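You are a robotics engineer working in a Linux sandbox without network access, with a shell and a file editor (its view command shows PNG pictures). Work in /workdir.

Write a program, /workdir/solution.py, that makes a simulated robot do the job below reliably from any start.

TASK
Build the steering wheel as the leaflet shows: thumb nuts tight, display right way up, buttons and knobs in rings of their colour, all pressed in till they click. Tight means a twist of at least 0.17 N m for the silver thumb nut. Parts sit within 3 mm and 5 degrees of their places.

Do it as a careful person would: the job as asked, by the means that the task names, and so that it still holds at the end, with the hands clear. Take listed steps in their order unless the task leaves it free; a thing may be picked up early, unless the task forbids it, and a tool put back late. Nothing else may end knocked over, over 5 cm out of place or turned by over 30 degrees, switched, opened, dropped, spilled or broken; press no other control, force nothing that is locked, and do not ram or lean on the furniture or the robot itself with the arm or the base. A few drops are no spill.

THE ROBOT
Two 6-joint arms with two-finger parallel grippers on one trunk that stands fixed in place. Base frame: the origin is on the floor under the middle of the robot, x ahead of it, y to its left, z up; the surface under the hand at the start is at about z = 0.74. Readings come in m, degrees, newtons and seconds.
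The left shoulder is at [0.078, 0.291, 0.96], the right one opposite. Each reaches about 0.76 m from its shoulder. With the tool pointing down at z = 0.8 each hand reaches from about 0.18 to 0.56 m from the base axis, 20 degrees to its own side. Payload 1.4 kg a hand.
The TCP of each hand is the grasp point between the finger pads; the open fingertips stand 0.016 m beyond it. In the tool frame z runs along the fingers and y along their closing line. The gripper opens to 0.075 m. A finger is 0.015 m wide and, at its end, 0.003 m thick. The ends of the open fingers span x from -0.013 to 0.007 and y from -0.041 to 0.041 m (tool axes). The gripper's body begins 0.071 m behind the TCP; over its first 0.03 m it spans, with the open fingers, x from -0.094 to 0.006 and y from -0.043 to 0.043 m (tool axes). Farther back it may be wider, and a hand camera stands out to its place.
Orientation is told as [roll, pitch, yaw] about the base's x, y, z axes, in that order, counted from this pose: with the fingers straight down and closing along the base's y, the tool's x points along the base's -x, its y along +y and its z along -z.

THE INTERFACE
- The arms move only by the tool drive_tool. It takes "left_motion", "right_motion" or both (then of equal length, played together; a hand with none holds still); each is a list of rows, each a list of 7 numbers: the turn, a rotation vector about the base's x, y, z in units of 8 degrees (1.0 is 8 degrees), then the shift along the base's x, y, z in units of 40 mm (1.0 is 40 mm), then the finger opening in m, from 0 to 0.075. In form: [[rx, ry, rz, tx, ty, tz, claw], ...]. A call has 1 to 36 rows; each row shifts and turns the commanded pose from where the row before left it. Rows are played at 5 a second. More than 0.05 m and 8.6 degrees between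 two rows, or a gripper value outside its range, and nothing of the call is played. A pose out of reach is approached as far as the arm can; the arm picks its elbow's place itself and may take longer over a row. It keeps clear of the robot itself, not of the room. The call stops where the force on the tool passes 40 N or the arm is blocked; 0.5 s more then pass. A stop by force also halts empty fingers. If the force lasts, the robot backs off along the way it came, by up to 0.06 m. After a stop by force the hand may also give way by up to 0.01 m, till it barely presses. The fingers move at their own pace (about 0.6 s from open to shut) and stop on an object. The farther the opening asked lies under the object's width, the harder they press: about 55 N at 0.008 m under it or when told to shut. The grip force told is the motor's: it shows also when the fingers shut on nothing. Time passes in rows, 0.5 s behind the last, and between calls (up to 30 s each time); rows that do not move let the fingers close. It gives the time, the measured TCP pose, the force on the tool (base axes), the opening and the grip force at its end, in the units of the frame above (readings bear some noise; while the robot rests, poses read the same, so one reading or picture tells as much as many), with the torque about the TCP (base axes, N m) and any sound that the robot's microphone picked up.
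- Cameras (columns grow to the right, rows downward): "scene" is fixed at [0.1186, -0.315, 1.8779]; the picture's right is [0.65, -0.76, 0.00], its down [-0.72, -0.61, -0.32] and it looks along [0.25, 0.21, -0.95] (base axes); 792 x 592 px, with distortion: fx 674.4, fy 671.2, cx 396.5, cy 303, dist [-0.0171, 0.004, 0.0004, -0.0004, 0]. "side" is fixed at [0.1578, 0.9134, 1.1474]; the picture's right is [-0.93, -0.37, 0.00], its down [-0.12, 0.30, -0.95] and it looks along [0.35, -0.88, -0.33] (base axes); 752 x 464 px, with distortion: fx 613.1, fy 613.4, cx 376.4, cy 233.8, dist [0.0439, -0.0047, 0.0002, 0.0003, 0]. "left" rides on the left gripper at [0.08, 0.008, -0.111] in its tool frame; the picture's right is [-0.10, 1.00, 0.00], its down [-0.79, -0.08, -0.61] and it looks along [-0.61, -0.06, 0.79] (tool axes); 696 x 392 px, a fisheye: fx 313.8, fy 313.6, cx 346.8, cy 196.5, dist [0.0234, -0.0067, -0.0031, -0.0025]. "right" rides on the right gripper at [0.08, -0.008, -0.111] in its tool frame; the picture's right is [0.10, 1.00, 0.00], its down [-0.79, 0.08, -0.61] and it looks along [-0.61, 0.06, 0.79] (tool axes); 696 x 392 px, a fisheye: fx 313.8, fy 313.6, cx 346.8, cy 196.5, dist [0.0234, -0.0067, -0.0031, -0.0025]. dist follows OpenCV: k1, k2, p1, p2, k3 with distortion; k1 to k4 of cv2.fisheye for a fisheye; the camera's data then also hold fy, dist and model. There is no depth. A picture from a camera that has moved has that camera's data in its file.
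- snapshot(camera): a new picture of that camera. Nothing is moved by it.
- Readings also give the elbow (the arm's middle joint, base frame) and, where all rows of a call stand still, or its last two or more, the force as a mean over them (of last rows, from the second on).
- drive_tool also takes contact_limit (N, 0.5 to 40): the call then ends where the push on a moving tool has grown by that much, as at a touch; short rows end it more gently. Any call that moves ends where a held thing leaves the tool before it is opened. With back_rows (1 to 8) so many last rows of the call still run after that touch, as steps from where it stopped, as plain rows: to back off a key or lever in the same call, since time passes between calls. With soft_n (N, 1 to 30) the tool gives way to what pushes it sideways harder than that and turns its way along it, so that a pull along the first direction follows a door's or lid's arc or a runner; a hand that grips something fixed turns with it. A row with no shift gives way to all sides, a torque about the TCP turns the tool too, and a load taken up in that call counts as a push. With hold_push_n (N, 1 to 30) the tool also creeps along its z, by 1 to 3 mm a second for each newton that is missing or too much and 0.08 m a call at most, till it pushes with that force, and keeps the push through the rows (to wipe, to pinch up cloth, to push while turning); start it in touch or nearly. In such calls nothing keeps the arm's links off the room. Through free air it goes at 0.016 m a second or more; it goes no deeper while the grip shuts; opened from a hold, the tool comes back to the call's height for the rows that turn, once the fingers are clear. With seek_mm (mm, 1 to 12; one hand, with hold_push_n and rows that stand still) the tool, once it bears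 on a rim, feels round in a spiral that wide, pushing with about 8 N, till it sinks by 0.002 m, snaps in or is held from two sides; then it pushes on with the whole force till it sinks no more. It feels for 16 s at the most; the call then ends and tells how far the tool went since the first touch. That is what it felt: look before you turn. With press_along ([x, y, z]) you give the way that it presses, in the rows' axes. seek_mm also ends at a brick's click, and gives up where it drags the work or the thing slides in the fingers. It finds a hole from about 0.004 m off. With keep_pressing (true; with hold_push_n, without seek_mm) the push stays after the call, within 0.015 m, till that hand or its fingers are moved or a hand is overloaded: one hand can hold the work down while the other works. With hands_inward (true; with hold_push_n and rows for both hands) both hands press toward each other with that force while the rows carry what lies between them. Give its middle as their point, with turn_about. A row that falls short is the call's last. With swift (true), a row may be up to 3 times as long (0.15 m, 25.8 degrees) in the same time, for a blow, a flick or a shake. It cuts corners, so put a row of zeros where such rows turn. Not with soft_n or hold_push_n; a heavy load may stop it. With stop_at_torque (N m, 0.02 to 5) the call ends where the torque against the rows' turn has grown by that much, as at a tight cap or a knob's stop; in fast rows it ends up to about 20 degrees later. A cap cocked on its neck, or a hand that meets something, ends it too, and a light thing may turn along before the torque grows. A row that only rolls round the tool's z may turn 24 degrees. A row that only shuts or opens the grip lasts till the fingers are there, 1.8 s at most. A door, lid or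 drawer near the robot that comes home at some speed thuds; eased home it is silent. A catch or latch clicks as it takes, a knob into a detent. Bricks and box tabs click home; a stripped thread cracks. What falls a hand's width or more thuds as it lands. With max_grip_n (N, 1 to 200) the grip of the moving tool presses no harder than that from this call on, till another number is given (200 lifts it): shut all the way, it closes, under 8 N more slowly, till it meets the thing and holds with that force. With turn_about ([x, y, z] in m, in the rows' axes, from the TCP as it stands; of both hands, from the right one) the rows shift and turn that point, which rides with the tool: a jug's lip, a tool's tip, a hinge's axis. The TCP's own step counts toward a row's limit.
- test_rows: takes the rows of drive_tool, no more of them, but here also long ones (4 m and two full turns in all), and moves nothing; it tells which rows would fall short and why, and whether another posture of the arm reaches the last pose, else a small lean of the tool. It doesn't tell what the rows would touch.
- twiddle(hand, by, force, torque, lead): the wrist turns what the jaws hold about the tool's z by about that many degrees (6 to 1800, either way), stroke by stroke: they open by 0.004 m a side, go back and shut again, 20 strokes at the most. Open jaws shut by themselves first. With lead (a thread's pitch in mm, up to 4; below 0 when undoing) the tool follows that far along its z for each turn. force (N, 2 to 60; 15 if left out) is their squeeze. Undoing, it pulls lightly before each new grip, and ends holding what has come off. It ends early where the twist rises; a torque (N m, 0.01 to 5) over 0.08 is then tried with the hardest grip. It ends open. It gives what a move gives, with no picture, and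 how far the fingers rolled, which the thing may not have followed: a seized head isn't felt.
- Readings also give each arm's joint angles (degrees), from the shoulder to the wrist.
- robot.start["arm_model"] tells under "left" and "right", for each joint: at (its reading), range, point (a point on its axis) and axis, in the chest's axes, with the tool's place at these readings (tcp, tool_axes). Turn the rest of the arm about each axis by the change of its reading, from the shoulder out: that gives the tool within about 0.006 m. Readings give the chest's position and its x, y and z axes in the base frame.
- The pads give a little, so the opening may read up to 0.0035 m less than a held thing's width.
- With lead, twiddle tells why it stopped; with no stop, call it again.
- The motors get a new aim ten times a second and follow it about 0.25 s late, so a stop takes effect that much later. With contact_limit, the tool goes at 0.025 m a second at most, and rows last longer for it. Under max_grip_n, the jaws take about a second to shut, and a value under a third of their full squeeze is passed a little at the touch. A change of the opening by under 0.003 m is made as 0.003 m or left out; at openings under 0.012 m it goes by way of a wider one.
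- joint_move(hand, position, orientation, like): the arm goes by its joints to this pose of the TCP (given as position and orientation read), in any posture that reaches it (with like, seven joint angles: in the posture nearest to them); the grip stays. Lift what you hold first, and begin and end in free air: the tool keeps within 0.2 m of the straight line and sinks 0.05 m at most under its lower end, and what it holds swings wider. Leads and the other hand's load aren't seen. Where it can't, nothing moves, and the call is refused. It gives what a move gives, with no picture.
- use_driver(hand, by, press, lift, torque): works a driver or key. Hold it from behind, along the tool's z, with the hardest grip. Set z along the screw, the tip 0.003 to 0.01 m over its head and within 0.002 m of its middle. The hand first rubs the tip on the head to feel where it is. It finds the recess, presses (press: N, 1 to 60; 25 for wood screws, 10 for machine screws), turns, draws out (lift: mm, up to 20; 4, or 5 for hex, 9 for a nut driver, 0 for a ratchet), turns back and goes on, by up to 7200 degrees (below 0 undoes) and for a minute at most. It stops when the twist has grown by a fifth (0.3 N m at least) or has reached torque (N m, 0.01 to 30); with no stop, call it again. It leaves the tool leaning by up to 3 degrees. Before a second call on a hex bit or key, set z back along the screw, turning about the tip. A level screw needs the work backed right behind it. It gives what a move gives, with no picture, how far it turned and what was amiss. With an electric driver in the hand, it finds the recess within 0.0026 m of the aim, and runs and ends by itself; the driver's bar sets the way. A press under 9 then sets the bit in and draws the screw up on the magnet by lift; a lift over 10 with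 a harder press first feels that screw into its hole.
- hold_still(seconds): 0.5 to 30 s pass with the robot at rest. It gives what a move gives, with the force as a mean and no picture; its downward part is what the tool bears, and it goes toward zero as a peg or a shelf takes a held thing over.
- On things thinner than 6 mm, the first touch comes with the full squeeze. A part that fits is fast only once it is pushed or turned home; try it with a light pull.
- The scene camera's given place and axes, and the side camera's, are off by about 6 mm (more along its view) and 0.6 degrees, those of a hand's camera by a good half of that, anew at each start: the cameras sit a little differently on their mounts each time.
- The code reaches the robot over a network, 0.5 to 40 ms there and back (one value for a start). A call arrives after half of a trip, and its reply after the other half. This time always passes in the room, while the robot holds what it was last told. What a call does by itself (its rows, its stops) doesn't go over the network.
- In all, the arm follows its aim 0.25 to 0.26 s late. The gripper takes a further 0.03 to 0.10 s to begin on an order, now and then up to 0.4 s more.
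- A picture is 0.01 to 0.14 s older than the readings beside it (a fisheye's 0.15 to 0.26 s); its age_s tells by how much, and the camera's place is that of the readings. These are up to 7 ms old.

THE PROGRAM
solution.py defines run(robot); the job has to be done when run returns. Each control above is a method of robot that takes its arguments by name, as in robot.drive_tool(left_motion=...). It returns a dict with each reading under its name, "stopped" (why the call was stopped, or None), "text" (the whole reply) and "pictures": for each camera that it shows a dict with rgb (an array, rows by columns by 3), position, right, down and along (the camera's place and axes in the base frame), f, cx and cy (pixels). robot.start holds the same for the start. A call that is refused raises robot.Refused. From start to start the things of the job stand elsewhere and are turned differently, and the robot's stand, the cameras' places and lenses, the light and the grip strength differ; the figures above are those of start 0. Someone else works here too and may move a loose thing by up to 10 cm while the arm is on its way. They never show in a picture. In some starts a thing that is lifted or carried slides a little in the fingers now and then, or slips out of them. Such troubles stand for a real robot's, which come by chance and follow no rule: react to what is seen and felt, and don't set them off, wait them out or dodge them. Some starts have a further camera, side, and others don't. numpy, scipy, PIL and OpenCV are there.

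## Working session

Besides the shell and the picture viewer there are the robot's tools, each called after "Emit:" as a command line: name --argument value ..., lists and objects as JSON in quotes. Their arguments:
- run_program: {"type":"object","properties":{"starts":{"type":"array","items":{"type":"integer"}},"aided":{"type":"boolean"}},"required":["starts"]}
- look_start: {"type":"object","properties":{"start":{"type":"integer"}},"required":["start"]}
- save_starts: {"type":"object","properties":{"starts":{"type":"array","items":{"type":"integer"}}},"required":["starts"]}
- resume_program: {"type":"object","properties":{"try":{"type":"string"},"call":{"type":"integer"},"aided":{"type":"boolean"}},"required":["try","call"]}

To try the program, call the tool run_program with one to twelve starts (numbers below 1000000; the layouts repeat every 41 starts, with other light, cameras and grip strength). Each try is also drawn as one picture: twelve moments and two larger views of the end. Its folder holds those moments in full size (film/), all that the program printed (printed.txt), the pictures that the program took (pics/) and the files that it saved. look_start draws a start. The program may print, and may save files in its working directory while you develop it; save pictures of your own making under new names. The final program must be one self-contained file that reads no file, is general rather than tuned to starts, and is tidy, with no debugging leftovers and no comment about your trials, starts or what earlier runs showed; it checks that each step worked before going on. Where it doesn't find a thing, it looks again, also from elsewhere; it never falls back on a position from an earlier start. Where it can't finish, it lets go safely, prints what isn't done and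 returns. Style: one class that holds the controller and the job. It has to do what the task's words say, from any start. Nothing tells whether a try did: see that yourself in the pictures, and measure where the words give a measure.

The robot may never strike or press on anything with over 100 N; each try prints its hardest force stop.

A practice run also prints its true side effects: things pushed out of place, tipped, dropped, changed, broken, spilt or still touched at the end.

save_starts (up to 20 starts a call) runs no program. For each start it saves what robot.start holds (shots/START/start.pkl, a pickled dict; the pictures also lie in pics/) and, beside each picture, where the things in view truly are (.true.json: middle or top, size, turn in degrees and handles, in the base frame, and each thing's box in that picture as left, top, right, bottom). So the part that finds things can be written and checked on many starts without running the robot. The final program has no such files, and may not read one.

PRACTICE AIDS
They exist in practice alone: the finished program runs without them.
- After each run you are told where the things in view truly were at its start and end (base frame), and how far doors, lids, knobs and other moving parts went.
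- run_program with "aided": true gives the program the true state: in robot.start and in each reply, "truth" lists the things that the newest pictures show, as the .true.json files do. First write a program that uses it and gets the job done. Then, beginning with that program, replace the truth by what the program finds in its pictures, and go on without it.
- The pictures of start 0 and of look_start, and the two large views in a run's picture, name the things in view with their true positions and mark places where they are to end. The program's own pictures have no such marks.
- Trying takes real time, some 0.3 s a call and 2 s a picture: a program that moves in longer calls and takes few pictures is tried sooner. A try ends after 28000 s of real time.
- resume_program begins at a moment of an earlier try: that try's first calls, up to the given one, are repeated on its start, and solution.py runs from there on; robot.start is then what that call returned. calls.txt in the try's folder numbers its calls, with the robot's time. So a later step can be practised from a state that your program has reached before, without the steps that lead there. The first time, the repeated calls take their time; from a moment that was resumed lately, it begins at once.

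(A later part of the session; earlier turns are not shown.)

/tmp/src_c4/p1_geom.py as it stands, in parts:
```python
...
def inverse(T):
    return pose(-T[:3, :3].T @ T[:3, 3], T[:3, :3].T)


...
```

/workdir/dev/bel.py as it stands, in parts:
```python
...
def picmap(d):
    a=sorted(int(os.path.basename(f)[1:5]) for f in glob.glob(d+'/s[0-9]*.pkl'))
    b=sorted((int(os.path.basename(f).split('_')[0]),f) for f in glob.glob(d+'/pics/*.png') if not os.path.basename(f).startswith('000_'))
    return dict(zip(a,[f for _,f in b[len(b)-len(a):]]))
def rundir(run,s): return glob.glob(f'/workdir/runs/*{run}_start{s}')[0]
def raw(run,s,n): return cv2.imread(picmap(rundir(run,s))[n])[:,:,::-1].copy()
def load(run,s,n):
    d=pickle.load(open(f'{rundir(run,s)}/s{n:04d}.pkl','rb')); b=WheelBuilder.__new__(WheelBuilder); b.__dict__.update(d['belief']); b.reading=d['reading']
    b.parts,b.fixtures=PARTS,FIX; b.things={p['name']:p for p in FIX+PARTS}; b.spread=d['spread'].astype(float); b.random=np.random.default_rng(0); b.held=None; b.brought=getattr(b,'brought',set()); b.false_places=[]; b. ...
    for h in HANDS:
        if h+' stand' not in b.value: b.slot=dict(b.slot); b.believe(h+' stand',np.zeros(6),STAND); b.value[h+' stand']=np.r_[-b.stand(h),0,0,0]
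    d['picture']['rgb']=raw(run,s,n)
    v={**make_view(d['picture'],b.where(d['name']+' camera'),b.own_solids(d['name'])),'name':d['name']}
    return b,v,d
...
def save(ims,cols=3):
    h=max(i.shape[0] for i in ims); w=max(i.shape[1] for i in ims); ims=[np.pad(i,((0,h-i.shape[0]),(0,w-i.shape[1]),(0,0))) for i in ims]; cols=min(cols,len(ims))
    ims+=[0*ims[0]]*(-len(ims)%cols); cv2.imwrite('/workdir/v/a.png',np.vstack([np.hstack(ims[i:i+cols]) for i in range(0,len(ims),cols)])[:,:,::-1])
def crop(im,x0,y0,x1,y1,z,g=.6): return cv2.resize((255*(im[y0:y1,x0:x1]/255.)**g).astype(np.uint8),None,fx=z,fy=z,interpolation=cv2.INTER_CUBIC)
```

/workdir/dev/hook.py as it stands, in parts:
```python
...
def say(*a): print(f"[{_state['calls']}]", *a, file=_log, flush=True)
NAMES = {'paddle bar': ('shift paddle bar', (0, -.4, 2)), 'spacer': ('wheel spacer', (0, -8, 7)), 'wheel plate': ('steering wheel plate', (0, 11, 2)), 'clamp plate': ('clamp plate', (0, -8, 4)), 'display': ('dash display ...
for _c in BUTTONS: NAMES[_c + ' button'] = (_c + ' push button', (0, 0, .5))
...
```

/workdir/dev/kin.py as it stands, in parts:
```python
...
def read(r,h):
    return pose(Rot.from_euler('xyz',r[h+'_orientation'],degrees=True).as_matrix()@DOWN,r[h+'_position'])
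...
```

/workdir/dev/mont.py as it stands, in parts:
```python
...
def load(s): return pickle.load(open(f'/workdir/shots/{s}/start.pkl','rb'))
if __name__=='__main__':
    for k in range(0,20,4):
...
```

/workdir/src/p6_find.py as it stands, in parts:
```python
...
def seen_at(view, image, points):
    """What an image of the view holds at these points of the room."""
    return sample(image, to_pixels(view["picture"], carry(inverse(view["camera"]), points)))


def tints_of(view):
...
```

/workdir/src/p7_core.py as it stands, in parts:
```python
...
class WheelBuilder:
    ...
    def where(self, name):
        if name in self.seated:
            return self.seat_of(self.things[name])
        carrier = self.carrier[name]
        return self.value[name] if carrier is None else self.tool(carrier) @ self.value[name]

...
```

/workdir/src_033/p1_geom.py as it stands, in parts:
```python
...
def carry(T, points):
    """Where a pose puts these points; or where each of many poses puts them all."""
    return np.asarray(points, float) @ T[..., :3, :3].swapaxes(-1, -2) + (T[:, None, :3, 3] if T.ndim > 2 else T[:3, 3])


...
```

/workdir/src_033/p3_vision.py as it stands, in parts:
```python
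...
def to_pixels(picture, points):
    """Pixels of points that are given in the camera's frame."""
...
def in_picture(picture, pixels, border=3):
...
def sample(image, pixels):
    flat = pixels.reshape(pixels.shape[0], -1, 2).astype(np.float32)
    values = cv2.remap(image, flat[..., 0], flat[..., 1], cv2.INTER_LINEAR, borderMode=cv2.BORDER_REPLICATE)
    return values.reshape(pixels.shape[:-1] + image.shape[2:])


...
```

```bash
cd /workdir; cat dev/bel.py; cat dev/t2.py; ls runs/034_start63/pics | head -8; grep -n -B1 "REFERENCE" runs/034_start63/log.txt | cut -c1-100 | head
```

```text
from core import *
import os,functools
PARTS=make_parts(); FIX=make_fixtures()
@functools.lru_cache(None)
def picmap(d):
    a=sorted(int(os.path.basename(f)[1:5]) for f in glob.glob(d+'/s[0-9]*.pkl'))
    b=sorted((int(os.path.basename(f).split('_')[0]),f) for f in glob.glob(d+'/pics/*.png') if not os.path.basename(f).startswith('000_'))
    return dict(zip(a,[f for _,f in b[len(b)-len(a):]]))
def rundir(run,s): return glob.glob(f'/workdir/runs/*{run}_start{s}')[0]
def raw(run,s,n): return cv2.imread(picmap(rundir(run,s))[n])[:,:,::-1].copy()
def load(run,s,n):
    d=pickle.load(open(f'{rundir(run,s)}/s{n:04d}.pkl','rb')); b=WheelBuilder.__new__(WheelBuilder); b.__dict__.update(d['belief']); b.reading=d['reading']
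    b.parts,b.fixtures=PARTS,FIX; b.things={p['name']:p for p in FIX+PARTS}; b.spread=d['spread'].astype(float); b.random=np.random.default_rng(0); b.held=None; b.brought=getattr(b,'brought',set()); b.false_places=[]; b.lost=getattr(b,'lost',set()); b.failed_holds={n:[] for n in b.things}; b.overturned=set(); b.misfits=set()
    for h in HANDS:
        if h+' stand' not in b.value: b.slot=dict(b.slot); b.believe(h+' stand',np.zeros(6),STAND); b.value[h+' stand']=np.r_[-b.stand(h),0,0,0]
    d['picture']['rgb']=raw(run,s,n)
    v={**make_view(d['picture'],b.where(d['name']+' camera'),b.own_solids(d['name'])),'name':d['name']}
    return b,v,d
def rect(v,T,x0,x1,y0,y1,k=3):
    X,Y=np.meshgrid(np.arange(x0,x1,1/k),np.arange(y1,y0,-1/k))
    P=carry(T,np.stack([X,Y,0*X],-1)*MM); px=to_pixels(v['picture'],carry(inverse(v['camera']),P))
    return cv2.remap(v['picture']['rgb'],px[...,0].astype(np.float32),px[...,1].astype(np.float32),cv2.INTER_CUBIC)
def grid(im,x0,x1,y0,y1,k=3,step=20):
    im=im.copy()
    for x in range(int(np.ceil(x0/step))*step,x1,step): cv2.line(im,(int((x-x0)*k),0),(int((x-x0)*k),8),(255,255,0)); cv2.putText(im,str(x),(int((x-x0)*k)-10,20),0,.35,(255,255,0))
    for y in range(int(np.ceil(y0/step))*step,y1,step): cv2.line(im,(0,int((y1-y)*k)),(8,int((y1-y)*k)),(255,255,0)); cv2.putText(im,str(y),(10,int((y1-y)*k)+4),0,.35,(255,255,0))
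    return im
def save(ims,cols=3):
    h=max(i.shape[0] for i in ims); w=max(i.shape[1] for i in ims); ims=[np.pad(i,((0,h-i.shape[0]),(0,w-i.shape[1]),(0,0))) for i in ims]; cols=min(cols,len(ims))
    ims+=[0*ims[0]]*(-len(ims)%cols); cv2.imwrite('/workdir/v/a.png',np.vstack([np.hstack(ims[i:i+cols]) for i in range(0,len(ims),cols)])[:,:,::-1])
def crop(im,x0,y0,x1,y1,z,g=.6): return cv2.resize((255*(im[y0:y1,x0:x1]/255.)**g).astype(np.uint8),None,fx=z,fy=z,interpolation=cv2.INTER_CUBIC)
from bel import *
import sys
run,s,a,z,name=sys.argv[1],int(sys.argv[2]),int(sys.argv[3]),int(sys.argv[4]),sys.argv[5]
P=np.array([float(x) for x in sys.argv[6].split(',')])/1e3
ims=[]
for n in sorted(picmap(rundir(run,s))):
    if not a<=n<=z: continue
    b,v,d=load(run,s,n); b.known=set(b.known)-{name}; item=b.things[name]; b.lost={name}
    px=to_pixels(v['picture'],carry(inverse(v['camera']),P))
    if not in_picture(v['picture'],px): continue
    c=b.candidates(v,item)
    print(n,d['name'][0],' | '.join('%s%d %.2f p%.2f e%.2f %s'%('r' if o['item'] is item else 'B',o['rest'],o['score'],o['paint'],o['share'],'TRUE t%.0f z%.0f'%(math.degrees(math.acos(min(1,o['pose'][2,2]))),o['pose'][2,3]*1e3) if np.linalg.norm(carry(o['pose'],middle_of(item))-P)<.02 else tuple((centre_of(o)*1e3).round().astype(int).tolist())) for o in sorted(c,key=lambda o:-o['score'])[:3]))
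    k=int(sys.argv[7]) if len(sys.argv)>7 else 80
    im=cv2.getRectSubPix(v['picture']['rgb'],(k,k),tuple(map(float,px))); im=cv2.resize((255*(im/255.)**.7).astype(np.uint8),(240,240),interpolation=cv2.INTER_CUBIC); cv2.putText(im,str(n),(4,14),0,.5,(255,255,0)); ims.append(im)
save(ims,6)
000_left.json
000_left.png
000_right.json
000_right.png
000_scene.json
000_scene.png
000_side.json
000_side.png
497-[354]    see l thumb nut 2 ok 0.95 n93 [ 0.   0.1 -0.2  0.1 -0.1  0.2] sd [1.4 1.2 1.5 2.2 2.6 1
498:[355] REFERENCE
--
604-[460]    see l left grip ok 0.93 n154 [ 0.7  0.  -1.2 -0.4 -1.5  0.9] sd [1.3 1.2 1.5 2.2 2.5 1.
605:[461] REFERENCE
--
727-[576]    see r orange button ok 1.01 n89 [-0.1 -0.3  0.1  0.9  0.2 -0.3] sd [1.  1.5 1.5 3.  1.6
728:[577] REFERENCE
--
757-[600]    see r orange button ok 0.98 n133 [ 0.1 -0.2  0.7 -0.6  0.  -0.1] sd [1.  1.5 1.5 3.  1.
```

```bash
cd /workdir/dev; cat > dif.py <<'E'
from bel import *
import re,sys
def pairs(run,s):
    L=open(rundir(run,s)+'/log.txt').read().split('\n'); ref=None; out=[]
    sc=[n for n,f in sorted(picmap(rundir(run,s)).items()) if 'scene' in f]
    for l in L:
        if 'REFERENCE' in l: ref=int(l[1:].split(']')[0])
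        m=re.match(r'\[(\d+)\] DROP (.*) [\d.]+',l)
        if m: out.append((m[2],ref,min([n for n in sc if n>int(m[1])],default=None)))
    return out
if __name__=='__main__':
    ims=[]
    for a in sys.argv[1:]:
        s,name=a.split(':'); n,r,z=[p for p in pairs('034',s) if name in p[0]][0]
        b,v0,_=load('034',s,r); b,v1,_=load('034',s,z)
        c=to_pixels(v1['picture'],carry(inverse(v1['camera']),b.where('wheel plate')[:3,3]))
        A,B=[cv2.getRectSubPix(v['picture']['rgb'],(240,240),tuple(map(float,c))) for v in (v0,v1)]
        D=np.log(cv2.GaussianBlur(B.astype(np.float32),(0,0),1)+10)-np.log(cv2.GaussianBlur(A.astype(np.float32),(0,0),1)+10); D-=np.median(D,(0,1))
        for im in (B,None):
            im=crop(im,0,0,240,240,1.5) if im is not None else cv2.resize(np.clip(128+D*300,0,255).astype(np.uint8),None,fx=1.5,fy=1.5)
            cv2.putText(im,f'{s} {n} {z}',(4,14),0,.5,(255,255,0)); ims.append(im)
    save(ims,4)
E
python dif.py 63:left 69:right 72:left 74:right 75:left 63:nut
```

```text
(no output)
```

View /workdir/v/a.png

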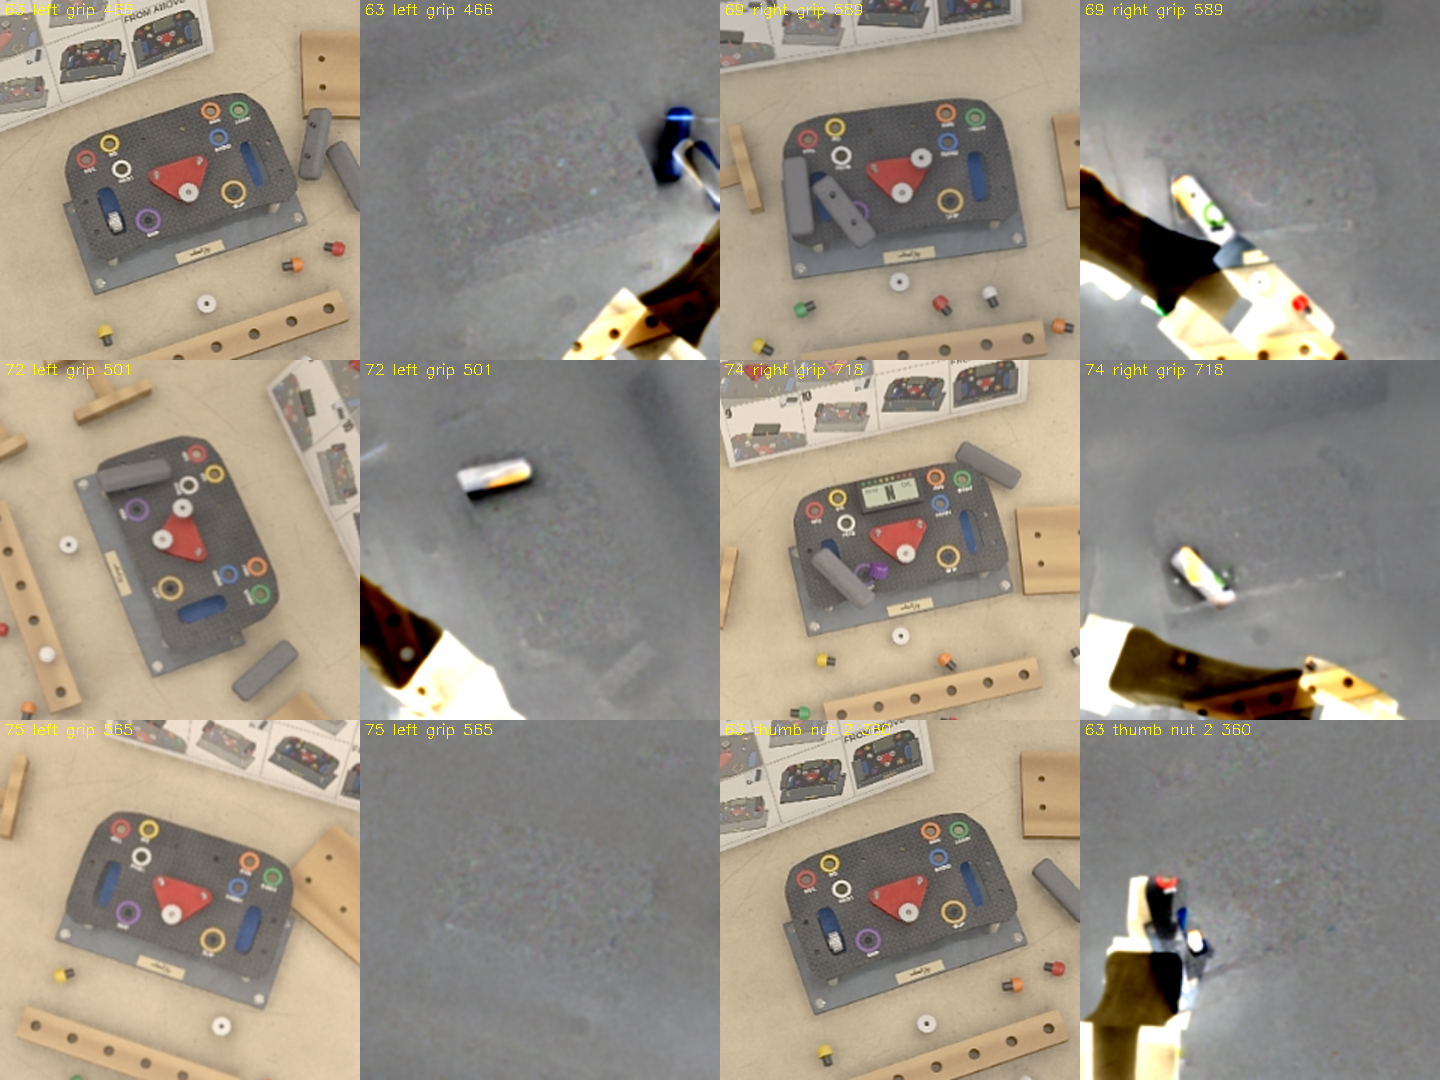

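```bash
cd /workdir/dev; cat > t3.py <<'E'
from bel import *
import sys
# t3 run s:a:z:x,y ... : views of the wheel at these calls, with tints
ims=[]
for a in sys.argv[2:]:
    s,lo,hi,P=a.split(':'); k=0
    for n in sorted(picmap(rundir(sys.argv[1],s))):
        if not int(lo)<=n<=int(hi): continue
        b,v,d=load(sys.argv[1],s,n); Q=carry(b.where('wheel plate'),np.array([float(x) for x in P.split(',')])/1e3)
        px=to_pixels(v['picture'],carry(inverse(v['camera']),Q))
        if not in_picture(v['picture'],px,30) or sample(v['open'],px[None])[0]<.5: continue
        t=tints_of(v); W=carry(b.where('wheel plate'),b.things['wheel plate']['paint'][0][0]); o=seen_at(v,v['open'],W)>.5
        print(s,n,d['name'],'wheel',np.percentile(seen_at(v,t,W)[o],[20,50,80],axis=0).T.round(2).tolist(),'grip',sample(cv2.GaussianBlur(t,(0,0),2),px[None])[0].round(2))
        im=cv2.getRectSubPix(v['picture']['rgb'],(200,200),tuple(map(float,px))); im=cv2.resize((255*(im/255.)**.7).astype(np.uint8),(240,240),interpolation=cv2.INTER_CUBIC); cv2.putText(im,f'{s}:{n}',(4,14),0,.5,(255,255,0)); ims.append(im); k+=1
        if k==6: break
save(ims,6)
E
python t3.py 034 69:589:640:-70,-20,15 72:501:560:-90,15,15 74:718:760:-85,-25,15
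```

```text
69 589 scene wheel [[-1.05, -0.95, -0.69], [-0.1, -0.09, -0.07], [-0.23, -0.22, -0.2]] grip [-0.53 -0.09 -0.23]
69 594 left wheel [[-1.34, -0.57, -0.2], [-0.1, -0.06, -0.01], [-0.22, -0.16, -0.08]] grip [-0.57 -0.08 -0.23]
69 602 left wheel [[-1.15, -0.8, -0.33], [-0.09, -0.05, -0.02], [-0.2, -0.13, -0.04]] grip [-0.52 -0.09 -0.23]
69 609 scene wheel [[-1.04, -0.93, -0.66], [-0.1, -0.09, -0.07], [-0.23, -0.22, -0.2]] grip [-0.5  -0.09 -0.23]
69 613 left wheel [[-0.96, -0.74, -0.09], [-0.08, -0.03, 0.03], [-0.22, -0.15, 0.01]] grip [-1.24  0.02 -0.2 ]
69 618 right wheel [[-1.06, -0.82, -0.45], [-0.1, -0.08, -0.02], [-0.23, -0.21, -0.11]] grip [-0.45 -0.1  -0.23]
72 501 scene wheel [[-1.01, -0.93, -0.76], [-0.09, -0.08, -0.05], [-0.22, -0.2, -0.17]] grip [-0.61 -0.09 -0.23]
72 504 left wheel [[-0.5, -0.28, 0.01], [-0.18, -0.11, -0.05], [-0.26, -0.16, -0.11]] grip [-0.57 -0.08 -0.23]
72 506 left wheel [[-0.98, -0.63, -0.17], [-0.09, -0.07, -0.02], [-0.24, -0.2, -0.15]] grip [-0.76 -0.07 -0.2 ]
72 511 left wheel [[-1.15, -1.01, -0.76], [-0.1, -0.07, -0.02], [-0.22, -0.2, -0.11]] grip [-0.71 -0.07 -0.22]
72 513 left wheel [[-1.18, -1.09, -1.0], [-0.1, -0.07, -0.04], [-0.23, -0.19, -0.14]] grip [-0.7  -0.08 -0.23]
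72 516 left wheel [[-1.05, -0.91, -0.64], [-0.11, -0.08, -0.06], [-0.24, -0.22, -0.19]] grip [-0.57 -0.08 -0.2 ]
74 718 scene wheel [[-1.03, -0.94, -0.78], [-0.09, -0.07, -0.03], [-0.21, -0.19, -0.12]] grip [-0.46 -0.09 -0.25]
74 723 left wheel [[-1.01, -0.65, -0.26], [-0.11, -0.08, -0.03], [-0.34, -0.28, -0.2]] grip [-0.89 -0.07 -0.2 ]
74 731 left wheel [[-1.08, -0.8, -0.27], [-0.1, -0.08, -0.03], [-0.22, -0.2, -0.09]] grip [-0.54 -0.08 -0.21]
74 735 left wheel [[-1.58, -0.71, 0.1], [-0.13, -0.08, -0.02], [-0.3, -0.27, -0.19]] grip [-1.47 -0.04 -0.17]
74 738 scene wheel [[-1.02, -0.93, -0.77], [-0.08, -0.08, -0.03], [-0.21, -0.19, -0.13]] grip [-0.45 -0.09 -0.25]
74 742 left wheel [[-1.16, -0.75, -0.18], [-0.09, -0.07, -0.0], [-0.22, -0.19, -0.02]] grip [-0.61 -0.08 -0.21]
```

View /workdir/v/a.png

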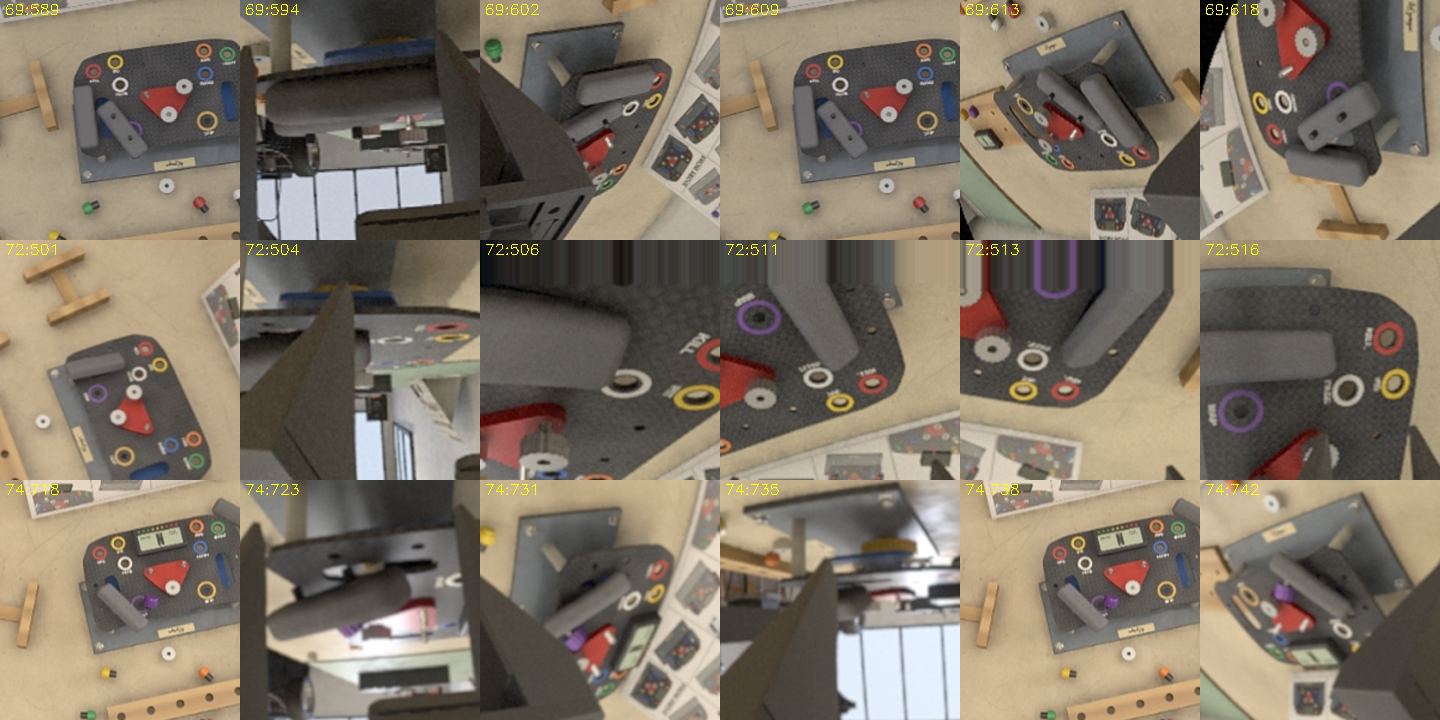

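```bash
cd /workdir; dev/K 034 64 746 830 170 | grep -v "see . \(rack\|tray\)" | head -60
```

```text
[746] TROUBLE in drive the red button slipped out of the fingers
[746] recover 
[747] ==== red button t1434
[747] search ['red button']
[749] spot s red button 0.81 p0.81 e1.01 r0 [639 126 749 55 90] | true [638 126 749] y163 t90 bel-true [1.1 -0.7 -0.] y55 t90
[749] search -> ['missing']
[749] plan -> left cost 2.80 tool [635 125 761 -108 16 20] rel pitch 107 w18.0 ROUGH -20 1
[751] spot l red button 0.74 p0.82 e0.81 r0 [639 126 749 69 90] | true [638 126 749] y163 t90 bel-true [1.2 -0.9 -0.] y69 t90
[754] see l red button ok 0.79/0.80  | true [638 126 749] y163 t90 bel-true [0.6 -0.7 -0.] y88 t94
[754] plan -> left cost 2.80 tool [634 125 761 -108 16 20] rel pitch 111 w17.9 ROUGH -20 1
[758] see l red button ok 0.77/0.77  | true [638 126 749] y163 t90 bel-true [0.4 -0.4 0.1] y27 t92
[761] see l red button ok 0.82/0.82  | true [638 126 749] y163 t90 bel-true [0.1 -0. 0.2] y11 t91
[765] TROUBLE in pick the fingers did not shut on the red button
[765] recover 
[766] ==== red button t1469
[766] plan -> left cost 3.02 tool [634 127 759 -84 38 12] rel pitch 121 w19.8 ROUGH -12 -23
[776] TROUBLE in inspect the red button is not where it was
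[776] recover 
[777] ==== red button t1488
[777] search ['red button']
[779] spot s red button 0.75 p0.75 e1.01 r0 [650 118 749 -102 90] | true [649 118 749] y164 t90 bel-true [0.7 -0.5 -0.] y-102 t90
[786] spot r red button 0.41 p0.48 e0.73 r0 [276 159 767 48 90] | true [649 118 749] y164 t90 bel-true [-373.8 40.4 17.7] y48 t90
[798] spot l red button 0.42 p0.63 e0.64 r1 [538 160 811 68 73] | true [649 118 749] y164 t90 bel-true [-110.4 42.6 62.] y68 t73
[823] search -> ['missing']
[823] plan -> left cost 1.59 tool [539 161 821 68 21 0] rel pitch 94 w18.0 relay
```

```bash
cd /workdir; dev/K 034 70 500 580 170 | grep -v "see . \(rack\|tray\)" | head -60
```

```text
[500] REFERENCE
[500] plan_load -> sqTrue w20.3 seat
[500] DROP purple knob 0.52
[501] d r n8 [507 -253 884 3 8 0] e58 F [-2.9 0.5 -0.2] w40.3 g0 HEARD thud 
[502] TROUBLE in drive the purple knob slipped out of the fingers
[502] recover 
[503] ==== purple knob t973
[503] search ['purple knob']
[505] spot s purple knob 0.82 p0.82 e1.02 r0 [497 -333 760 173 0] | true [498 -333 763] y-75 t0 bel-true [-1.2 -0.5 -0.3] y173 t0
[505] search -> ['missing']
[505] plan -> right cost 0.01 tool [496 -333 779 -7 8 0] rel pitch 8 w22.0 seat
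[507] spot r purple knob 0.84 p0.84 e1.01 r0 [497 -333 760 -126 0] | true [498 -333 763] y-75 t0 bel-true [-0.7 -0.2 -0.3] y-126 t0
[509] see r purple knob ok 1.01  | true [498 -333 763] y-75 t0 bel-true [-1. -0.4 -0.2] y-126 t0
[509] plan -> right cost 0.01 tool [496 -333 779 -6 8 0] rel pitch 8 w22.0 seat
[512] see r purple knob ok 1.00  | true [498 -333 763] y-75 t0 bel-true [-1. -0.4 -0.2] y-127 t0
[514] see r purple knob ok 1.00  | true [498 -333 763] y-75 t0 bel-true [-1. -0.4 -0.2] y-127 t0
[519] see r purple knob ok 0.98  | true [496 -333 792] y-75 t1 bel-true [0.1 -1.2 0.8] y-7 t0
[519] plan_load -> sqTrue w20.3 seat
[520] d r n14 [502 -192 891 11 8 0] e54 F [0.8 -0.2 -0.6] w0.0 g43 HEARD thud row 7: the held thing left the tool 
[520] TROUBLE in drive the purple knob slipped out of the fingers
[520] recover 
[521] ==== purple knob t1007
[521] search ['purple knob']
[523] spot s purple knob 0.75 p0.80 e0.88 r0 [620 -288 748 -171 0] | true [624 -289 751] y-150 t90 bel-true [-4.2 0.8 -0.] y-171 t0
[523] search -> ['missing']
[523] plan -> right cost 0.11 tool [616 -288 767 -6 28 0] rel pitch 28 w22.0 seat
[526] spot r purple knob 0.85 p0.70 e0.69 r1 [623 -295 751 -69 90] | true [624 -289 751] y-150 t90 bel-true [-1.1 -3.2 0.1] y-69 t90
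[528] spot r purple knob 0.76 p0.84 e0.79 r0 [618 -286 748 173 0] | true [624 -289 751] y-150 t90 bel-true [-6. 3.2 -0.] y173 t0
[528] plan -> right cost 0.09 tool [614 -286 767 8 24 0] rel pitch 24 w22.0 seat
[532] see r purple knob ok 0.52/0.54  | true [624 -289 751] y-150 t90 bel-true [-5.7 2.9 -0.1] y175 t0
[535] see r purple knob ok 0.50/0.50  | true [624 -289 751] y-150 t90 bel-true [-5.5 2.9 -0.1] y176 t0
[539] TROUBLE in pick the fingers did not shut on the purple knob
[539] recover 
[540] ==== purple knob t1042
[540] plan -> right cost 0.19 tool [615 -289 767 41 32 0] rel pitch 32 w22.0 seat
[543] spot r purple knob 0.61 p0.86 e0.79 r0 [624 -293 748 -124 0] | true [627 -291 751] y-169 t90 bel-true [-3.5 -2.2 -0.] y-124 t0
[545] see r purple knob ok 0.74/0.75  | true [627 -291 751] y-169 t90 bel-true [-1.8 0.9 -0.7] y-124 t0
[545] plan -> right cost 0.19 tool [622 -293 766 41 32 0] rel pitch 32 w22.0 seat
[549] see r purple knob ok 0.69/0.69  | true [627 -291 751] y-169 t90 bel-true [-1.6 0.9 -0.8] y-128 t0
[552] see r purple knob ok 0.62/0.62  | true [627 -291 751] y-169 t90 bel-true [-1.6 0.9 -0.8] y-128 t0
[558] see r purple knob ok 0.49/0.64  | true [627 -291 777] y-170 t90 bel-true [-0.8 0. 0.6] y-129 t6
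[558] TROUBLE in plan_load the purple knob is held askew
[558] recover 
[559] TROUBLE in plan_load the purple knob is held askew
[559] lay_down 
[562] see r purple knob ok 0.51/0.54  | true [626 -293 786] y-158 t96 bel-true [-0.8 2. -0.8] y-129 t2
[564] d r n8 [622 -291 768 38 27 -5] e53 P3 F [-0.3 0.1 0.7] w23.1 g56 
[565] d r n6 [623 -291 768 38 27 -5] e53 P3 F [-4.2 -0.3 3.7] w23.1 g56 
[565] release 
[567] GIVE UP purple knob
[567] ==== display t1093
[567] plan -> right cost 2.27 tool [684 -432 766 52 50 -20] rel pitch 53 w47.3 seat
[570] spot r display 0.65 p0.72 e0.90 r0 [706 -416 748 -124 0] | true [700 -416 752] y-123 t0 bel-true [6.1 -0.2 -0.] y-124 t0
[573] see r display ok 0.96  | true [700 -416 752] y-123 t0 bel-true [7.2 -2.8 -0.] y-124 t0
[573] plan -> right cost 3.07 tool [686 -442 766 48 48 -20] rel pitch 51 w47.8 relay
[577] see r display ok 0.86  | true [700 -416 752] y-123 t0 bel-true [5.8 -0.4 -0.1] y-124 t0
[580] see r display ok 0.80/0.80  | true [700 -416 752] y-123 t0 bel-true [5.2 0.1 -0.1] y-124 t0
```

```bash
cd /workdir; dev/K 034 66 780 865 150 | grep -v "see . \(rack\|tray\)" | sed 's/bel-true.*//' | head -48;  dev/K 034 69 1040 1160 150 | grep -v "see . \(rack\|tray\)" | sed 's/bel-true.*//' | head -50
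```

```text
[782] spot l white button 0.70 p0.75 e0.87 r0 [426 -27 756 160 90] | true [429 -33 757] y-112 t90 
[782] search -> ['missing']
[782] plan -> None
[785] see r wheel plate NO 0.52/0.52  | true [498 55 800] y-90 t0 
[785] spot r white button 0.55 p0.65 e0.69 r2 [416 -38 759 -127 0] | true [429 -33 757] y-112 t90 
[787] see r white button ok WIDE 0.21/0.60  | true [429 -33 757] y-112 t90 
[787] plan -> None
[787] drag 
[787] plan_drag -> right tool [408 -27 783 90 -20 -50] move [-49.5 -49.5 0.] from [416 -31 759 -126 0] to [367 -80 759 -126 0]
[790] see r white button ok 0.57/0.58  | true [429 -33 757] y-112 t90 
[792] see r white button ok 0.59/0.59  | true [429 -33 757] y-112 t90 
[795] d r n5 [409 -29 779 85 -22 -51] e79 P3 F [-1.1 -1.6 1.7] w0.0 g34 
[796] d r n6 [410 -29 779 85 -22 -51] e79 P3 F [-1.2 -0.8 3.5] w0.0 g34 
[797] d r n24 [363 -76 751 82 -17 -55] e104 P5 F [2.8 6.2 6.6] w0.0 g34 
[798] ==== white button t1562
[798] plan -> left cost 0.01 tool [366 -79 777 -51 12 0] rel pitch 12 w18.0 seat
[801] spot l white button 0.49 p0.59 e0.67 r2 [416 -35 759 -175 0] | true [428 -35 757] y-105 t90 
[803] see l wheel plate NO 0.28/0.32  | true [498 55 800] y-90 t0 
[803] spot l white button 0.43 p0.55 e0.57 r2 [415 -10 759 114 0] | true [428 -35 757] y-105 t90 
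[805] see l white button NO 0.09/0.09  | true [428 -35 757] y-105 t90 
[805] spot l white button 0.48 p0.57 e0.68 r2 [415 -28 759 117 0] | true [428 -35 757] y-105 t90 
[805] plan -> None
[805] drag 
[805] plan_drag -> right tool [408 -25 784 90 -20 -40] move [-49.5 -49.5 0.] from [415 -28 759 117 0] to [365 -77 759 117 0]
[809] see r white button ok 0.74/0.75  | true [428 -35 757] y-105 t90 
[811] see r white button ok 0.60/0.60  | true [428 -35 757] y-105 t90 
[814] d r n5 [412 -26 780 92 -21 -41] e84 P3 F [-0.8 -0.9 1.9] w0.0 g34 
[815] d r n6 [413 -26 780 91 -21 -42] e84 P3 F [-0.7 -0.4 3.5] w0.0 g34 
[816] d r n24 [367 -73 754 90 -19 -45] e108 P5 F [2.8 5.4 5.4] w0.0 g33 
[817] ==== white button t1626
[817] plan -> left cost 0.01 tool [364 -76 778 -48 12 0] rel pitch 12 w18.0 seat
[820] spot l white button 0.44 p0.51 e0.73 r2 [416 -38 759 -175 0] | true [427 -38 757] y-90 t90 
[822] see l wheel plate NO 0.22/0.31  | true [498 55 800] y-90 t0 
[822] spot l white button 0.48 p0.58 e0.65 r2 [415 -16 759 95 0] | true [427 -38 757] y-90 t90 
[824] see l white button NO 0.09/0.09  | true [427 -38 757] y-90 t90 
[824] spot l white button 0.48 p0.59 e0.61 r2 [414 -32 759 170 0] | true [427 -38 757] y-90 t90 
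[824] plan -> None
[824] drag 
[824] plan_drag -> right tool [412 -27 787 90 0 -10] move [-49.5 -49.5 0.] from [414 -32 759 170 0] to [364 -81 759 170 0]
[828] see r white button NO 0.44/0.44  | true [427 -38 757] y-90 t90 
[830] see r white button NO 0.34/0.42  | true [427 -38 757] y-90 t90 
[830] TROUBLE in approach the white button does not show under the fingers
[830] recover 
[831] ==== white button t1676
[831] plan -> None
[833] see r wheel plate NO 0.41/0.43  | true [498 55 800] y-90 t0 
[833] spot r white button 0.46 p0.55 e0.68 r2 [418 -42 759 -126 0] | true [427 -38 757] y-90 t90 
[835] see r wheel plate NO 0.42/0.42  | true [498 55 800] y-90 t0 
[1041] search -> ['missing']
[1041] plan -> right cost 2.33 tool [527 -206 821 36 16 4] rel pitch 59 w19.7 ROUGH 1 18
[1043] spot r green button 0.48 p0.67 e0.69 r1 [544 -204 811 -148 73] | true [536 -208 814] y-140 t0 
[1046] see r green button NO 0.41/0.41  | true [536 -208 814] y-140 t0 
[1046] spot r green button 0.52 p0.76 e0.66 r1 [545 -207 811 -115 73] | true [536 -208 814] y-140 t0 
[1046] plan -> right cost 1.32 tool [541 -214 822 65 27 0] rel pitch 46 w18.0 seat
[1049] see r green button ok 0.73/0.75  | true [536 -208 814] y-140 t0 
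[1051] see r green button ok 0.80/0.82  | true [536 -208 814] y-140 t0 
[1056] see r green button ok 0.50/0.65  | true [538 -210 843] y-141 t1 
[1056] plan_load -> sqTrue w16.8 seat
[1059] see r green button ok 0.53/0.71  | true [548 -238 866] y27 t73 
[1059] look_at_work -> (([0.5, 1.4, 54.7]), 'tilt 1.4')
[1062] see r green button NO 0.42/0.52  | true [546 -240 845] y26 t74 
[1062] look_at_work -> (([-1. , -0.8, 34.1]), 'tilt 0.7')
[1065] see r green button NO 0.44/0.49  | true [549 -241 833] y25 t74 
[1065] look_at_work -> (([1.2, -1.6, 21.8]), 'tilt 0.4')
[1067] d r n8 [549 -251 816 -91 -46 0] e46 P3 F [-1. -0.3 1.7] w16.8 g55 
[1068] d r n6 [549 -251 815 -91 -47 0] e46 P3 F [-1.6 -0.8 3.8] w16.8 g54 
[1070] see r green button ok 0.65/0.71  | true [548 -241 816] y20 t76 
[1070] look_at_work -> (([-0.3, -2.1, 5.7]), 'tilt 0.9')
[1070] height_over_seat -> 4.7
[1070] press 
[1078] see r green button ok 0.64/0.69  | true [548 -242 816] y17 t78 
[1078] look_at_work -> (([-0.1, -2.1, 5.6]), 'tilt 2.8')
[1078] height_over_seat -> 3.8
[1079] d r n6 [548 -251 815 -91 -47 0] e46 P2 F [-0.6 -2.5 6.2] w16.8 g55 
[1079] release 
[1083] seen_at_seat -> (([0.6, -0.8, -1.9, 0.4, -0.6, 0.]), '| true [548 -241 809] y13 t80 
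[1083] press_home 
[1092] d r n7 [553 -245 835 0 13 0] e54 P3 F [-1.1 0.2 1.9] w0.0 g42 
[1093] d r n6 [553 -246 835 0 13 0] e54 P3 F [-2.8 0. 4.4] w0.0 g42 
[1093] press 
[1099] d r n3 [550 -246 833 0 12 0] e55 F [0.1 0.3 14.1] w0.0 g41 row 3: the force on the tool passed its limit at 44 N (the readings are from after t
[1103] seen_at_seat -> (([0.3, -2.7, 3.2, -0. , 0. , -0.1]), '| true [548 -241 809] y13 t80 
[1103] TROUBLE in advance the green button did not click
[1103] recover 
[1104] ==== green button t2203
[1104] press_home 
[1113] d r n7 [552 -245 836 0 12 0] e53 P3 F [1.1 0.1 -0.1] w0.0 g0 
[1114] d r n6 [552 -245 835 0 12 0] e53 P3 F [1.3 0.1 4.8] w0.0 g0 
[1114] press 
[1121] d r n3 [551 -246 832 0 12 0] e54 F [1.5 0.9 14.2] w0.0 g0 row 3: the force on the tool passed its limit at 44 N (the readings are from after th
[1125] seen_at_seat -> (([0.3, -2.4, 1.6, -0.2, 0.2, -0.1]), '| true [547 -240 809] y20 t80 
[1125] TROUBLE in advance the green button did not click
[1125] recover 
[1126] ==== green button t2228
[1126] press_home 
[1135] d r n7 [552 -245 836 0 12 0] e53 P3 F [0.5 -0.1 1.3] w0.0 g0 
[1136] d r n6 [553 -246 835 0 13 0] e53 P3 F [0.8 -0.2 3.4] w0.0 g0 
[1136] press 
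```

```bash
cd /workdir; dev/K 034 74 318 385 150 | grep -v "see . \(rack\|tray\)" | sed 's/bel-true.*//' | head -44; dev/K 034 75 415 470 150 | grep -v "see . \(rack\|tray\)" | sed 's/bel-true.*//' | head -30; cd dev; python - <<'E'
from bel import *
ims=[raw('034',75,n) for n in (565,1123)]
save([crop(i,0,0,792,592,.9,.7) for i in ims],2)
E
```

```text
[318] seen_at_seat -> (([-0.2, 0.3, -2.5, -0.1, 0.5, -0.1]), '| true [497 -122 816] y128 t180 
[318] TROUBLE in tighten the thumb nut 1 went on upside down
[318] recover 
[319] ==== thumb nut 1 t619
[319] plan -> right cost 0.85 tool [495 -124 829 -45 8 0] rel pitch 8 w22.0 relay
[321] spot r thumb nut 1 0.63 p0.66 e0.92 r-1 [495 -127 813 -97 0] | true [497 -122 816] y128 t180 
[323] see r thumb nut 1 ok WIDE 0.46/0.74  | true [497 -122 816] y128 t180 
[323] plan -> right cost 0.85 tool [494 -124 831 -37 8 0] rel pitch 8 w22.0 relay
[326] see r thumb nut 1 ok 0.93  | true [497 -122 816] y128 t180 
[328] see r thumb nut 1 ok 0.90  | true [497 -122 816] y128 t180 
[333] see r thumb nut 1 ok 0.76/0.77  | true [498 -122 843] y123 t179 
[333] plan_load -> sqTrue w20.0 place [310 -396 740 0 0] tool [310 -396 760 0 8 0]
[333] lay_down 
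[335] see r thumb nut 1 ok 0.79/0.80  | true [316 -393 779] y158 t179 
[337] d r n8 [309 -396 769 0 7 0] e132 P3 F [-0.6 0.2 0.6] w20.0 g56 
[338] d r n6 [309 -396 766 0 7 0] e132 P3 F [-0.2 0.1 0.8] w20.0 g57 
[339] d r n6 [309 -396 763 0 7 0] e132 P3 F [-0.3 0.1 1.3] w20.0 g57 
[340] d r n6 [309 -396 762 0 7 0] e132 P3 F [-1.2 0. 4.7] w20.0 g57 
[340] release 
[342] ==== thumb nut 1 t662
[342] plan -> right cost 2.59 tool [310 -401 754 -84 -32 0] rel pitch 148 w22.3 ROUGH -84 0
[344] spot r thumb nut 1 0.71 p0.75 e0.89 r0 [315 -396 740 -135 0] | true [318 -394 746] y158 t180 
[346] see r thumb nut 1 ok 0.90  | true [318 -394 746] y158 t180 
[346] plan -> right cost 2.60 tool [315 -400 754 -96 -32 0] rel pitch 148 w22.3 ROUGH 39 0
[349] see r thumb nut 1 ok 1.00  | true [318 -394 746] y158 t180 
[351] see r thumb nut 1 ok 0.98  | true [318 -394 746] y158 t180 
[353] TROUBLE in pick the fingers met something beside the thumb nut 1
[353] recover 
[354] ==== thumb nut 1 t682
[354] plan -> right cost 2.63 tool [311 -400 755 48 44 0] rel pitch 136 w22.4 ROUGH -3 -0
[356] spot r thumb nut 1 0.52 p0.69 e0.86 r0 [315 -396 740 -144 0] | true [318 -394 746] y158 t180 
[358] see r thumb nut 1 ok 0.90  | true [318 -394 746] y158 t180 
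[358] plan -> right cost 2.63 tool [311 -400 755 48 44 0] rel pitch 136 w22.4 ROUGH -12 -0
[361] see r thumb nut 1 ok 0.62/0.62  | true [318 -394 746] y158 t180 
[363] see r thumb nut 1 ok 0.52/0.53  | true [318 -394 746] y158 t180 
[368] see r thumb nut 1 NO 0.00  | true [323 -395 779] y159 t179 
[368] plan_load -> sqTrue w20.5 place [256 -594 753 -140 103] tool [252 -597 759 -140 -32 0]
[368] lay_down 
[370] see r thumb nut 1 NO 0.00  | true [266 -589 778] y-46 t100 
[372] d r n8 [254 -595 763 -140 -33 0] e94 P3 F [-1.2 0.7 3.6] w20.3 g57 
[373] d r n6 [254 -595 763 -140 -33 0] e94 P3 F [-1.2 0.6 4.2] w20.3 g57 
[373] release 
[375] ==== thumb nut 1 t725
[375] plan -> right cost 0.82 tool [267 -585 755 40 -33 0] rel pitch 70 w22.0 seat
[417] seen_at_seat -> (([0.2, 0.6, -2.5, -0.1, 0.4, 0.]), '| true [498 32 816] y179 t180 
[417] TROUBLE in tighten the thumb nut 2 went on upside down
[417] recover 
[418] ==== thumb nut 2 t844
[418] plan -> left cost 0.77 tool [496 33 829 -29 20 0] rel pitch 20 w22.0 relay
[420] spot l thumb nut 2 0.63 p0.77 e0.81 r0 [512 66 802 175 0] | true [498 32 816] y179 t180 
[423] see l thumb nut 2 NO 0.17/0.21  | true [498 32 816] y179 t180 
[423] spot l thumb nut 2 0.66 p0.80 e0.81 r0 [521 77 802 117 0] | true [498 32 816] y179 t180 
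[423] plan -> left cost 0.89 tool [518 76 821 27 20 0] rel pitch 20 w22.0 relay
[427] see l thumb nut 2 NO 0.19/0.25  | true [498 32 816] y179 t180 
[430] see l thumb nut 2 ok WIDE 0.25/0.77  | true [498 32 816] y179 t180 
[433] see l thumb nut 2 ok 0.79/0.79  | true [498 32 816] y179 t180 
[437] TROUBLE in pick the fingers did not shut on the thumb nut 2
[437] recover 
[438] ==== thumb nut 2 t877
[438] plan -> left cost 0.95 tool [519 77 821 -3 16 0] rel pitch 16 w22.0 relay
[440] spot l thumb nut 2 0.49 p0.52 e0.90 r-1 [494 32 814 -95 0] | true [498 32 816] y179 t180 
[443] see l thumb nut 2 ok WIDE 0.24/0.63  | true [498 32 816] y179 t180 
[443] plan -> left cost 0.77 tool [495 35 831 -35 20 0] rel pitch 20 w22.0 relay
[446] see l thumb nut 2 ok 0.89  | true [498 32 816] y179 t180 
[448] see l thumb nut 2 ok 0.84/0.84  | true [498 32 816] y179 t180 
[453] see l thumb nut 2 ok 0.69/0.69  | true [499 31 843] y179 t180 
[453] plan_load -> sqTrue w21.4 place [418 306 740 0 0] tool [416 306 760 0 19 0]
[453] lay_down 
[455] see l thumb nut 2 ok 0.67/0.69  | true [420 304 779] y-146 t179 
[457] d l n8 [416 306 765 0 18 0] e119 P3 F [0.1 -0. 1.] w21.4 g56 
[458] d l n6 [416 306 760 0 18 0] e119 P3 F [-0.3 -0.1 1.] w21.4 g56 
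[459] d l n6 [415 305 759 0 19 0] e119 P3 F [-1.2 -0.2 4.9] w21.4 g56 
[459] release 
[461] ==== thumb nut 2 t917
```

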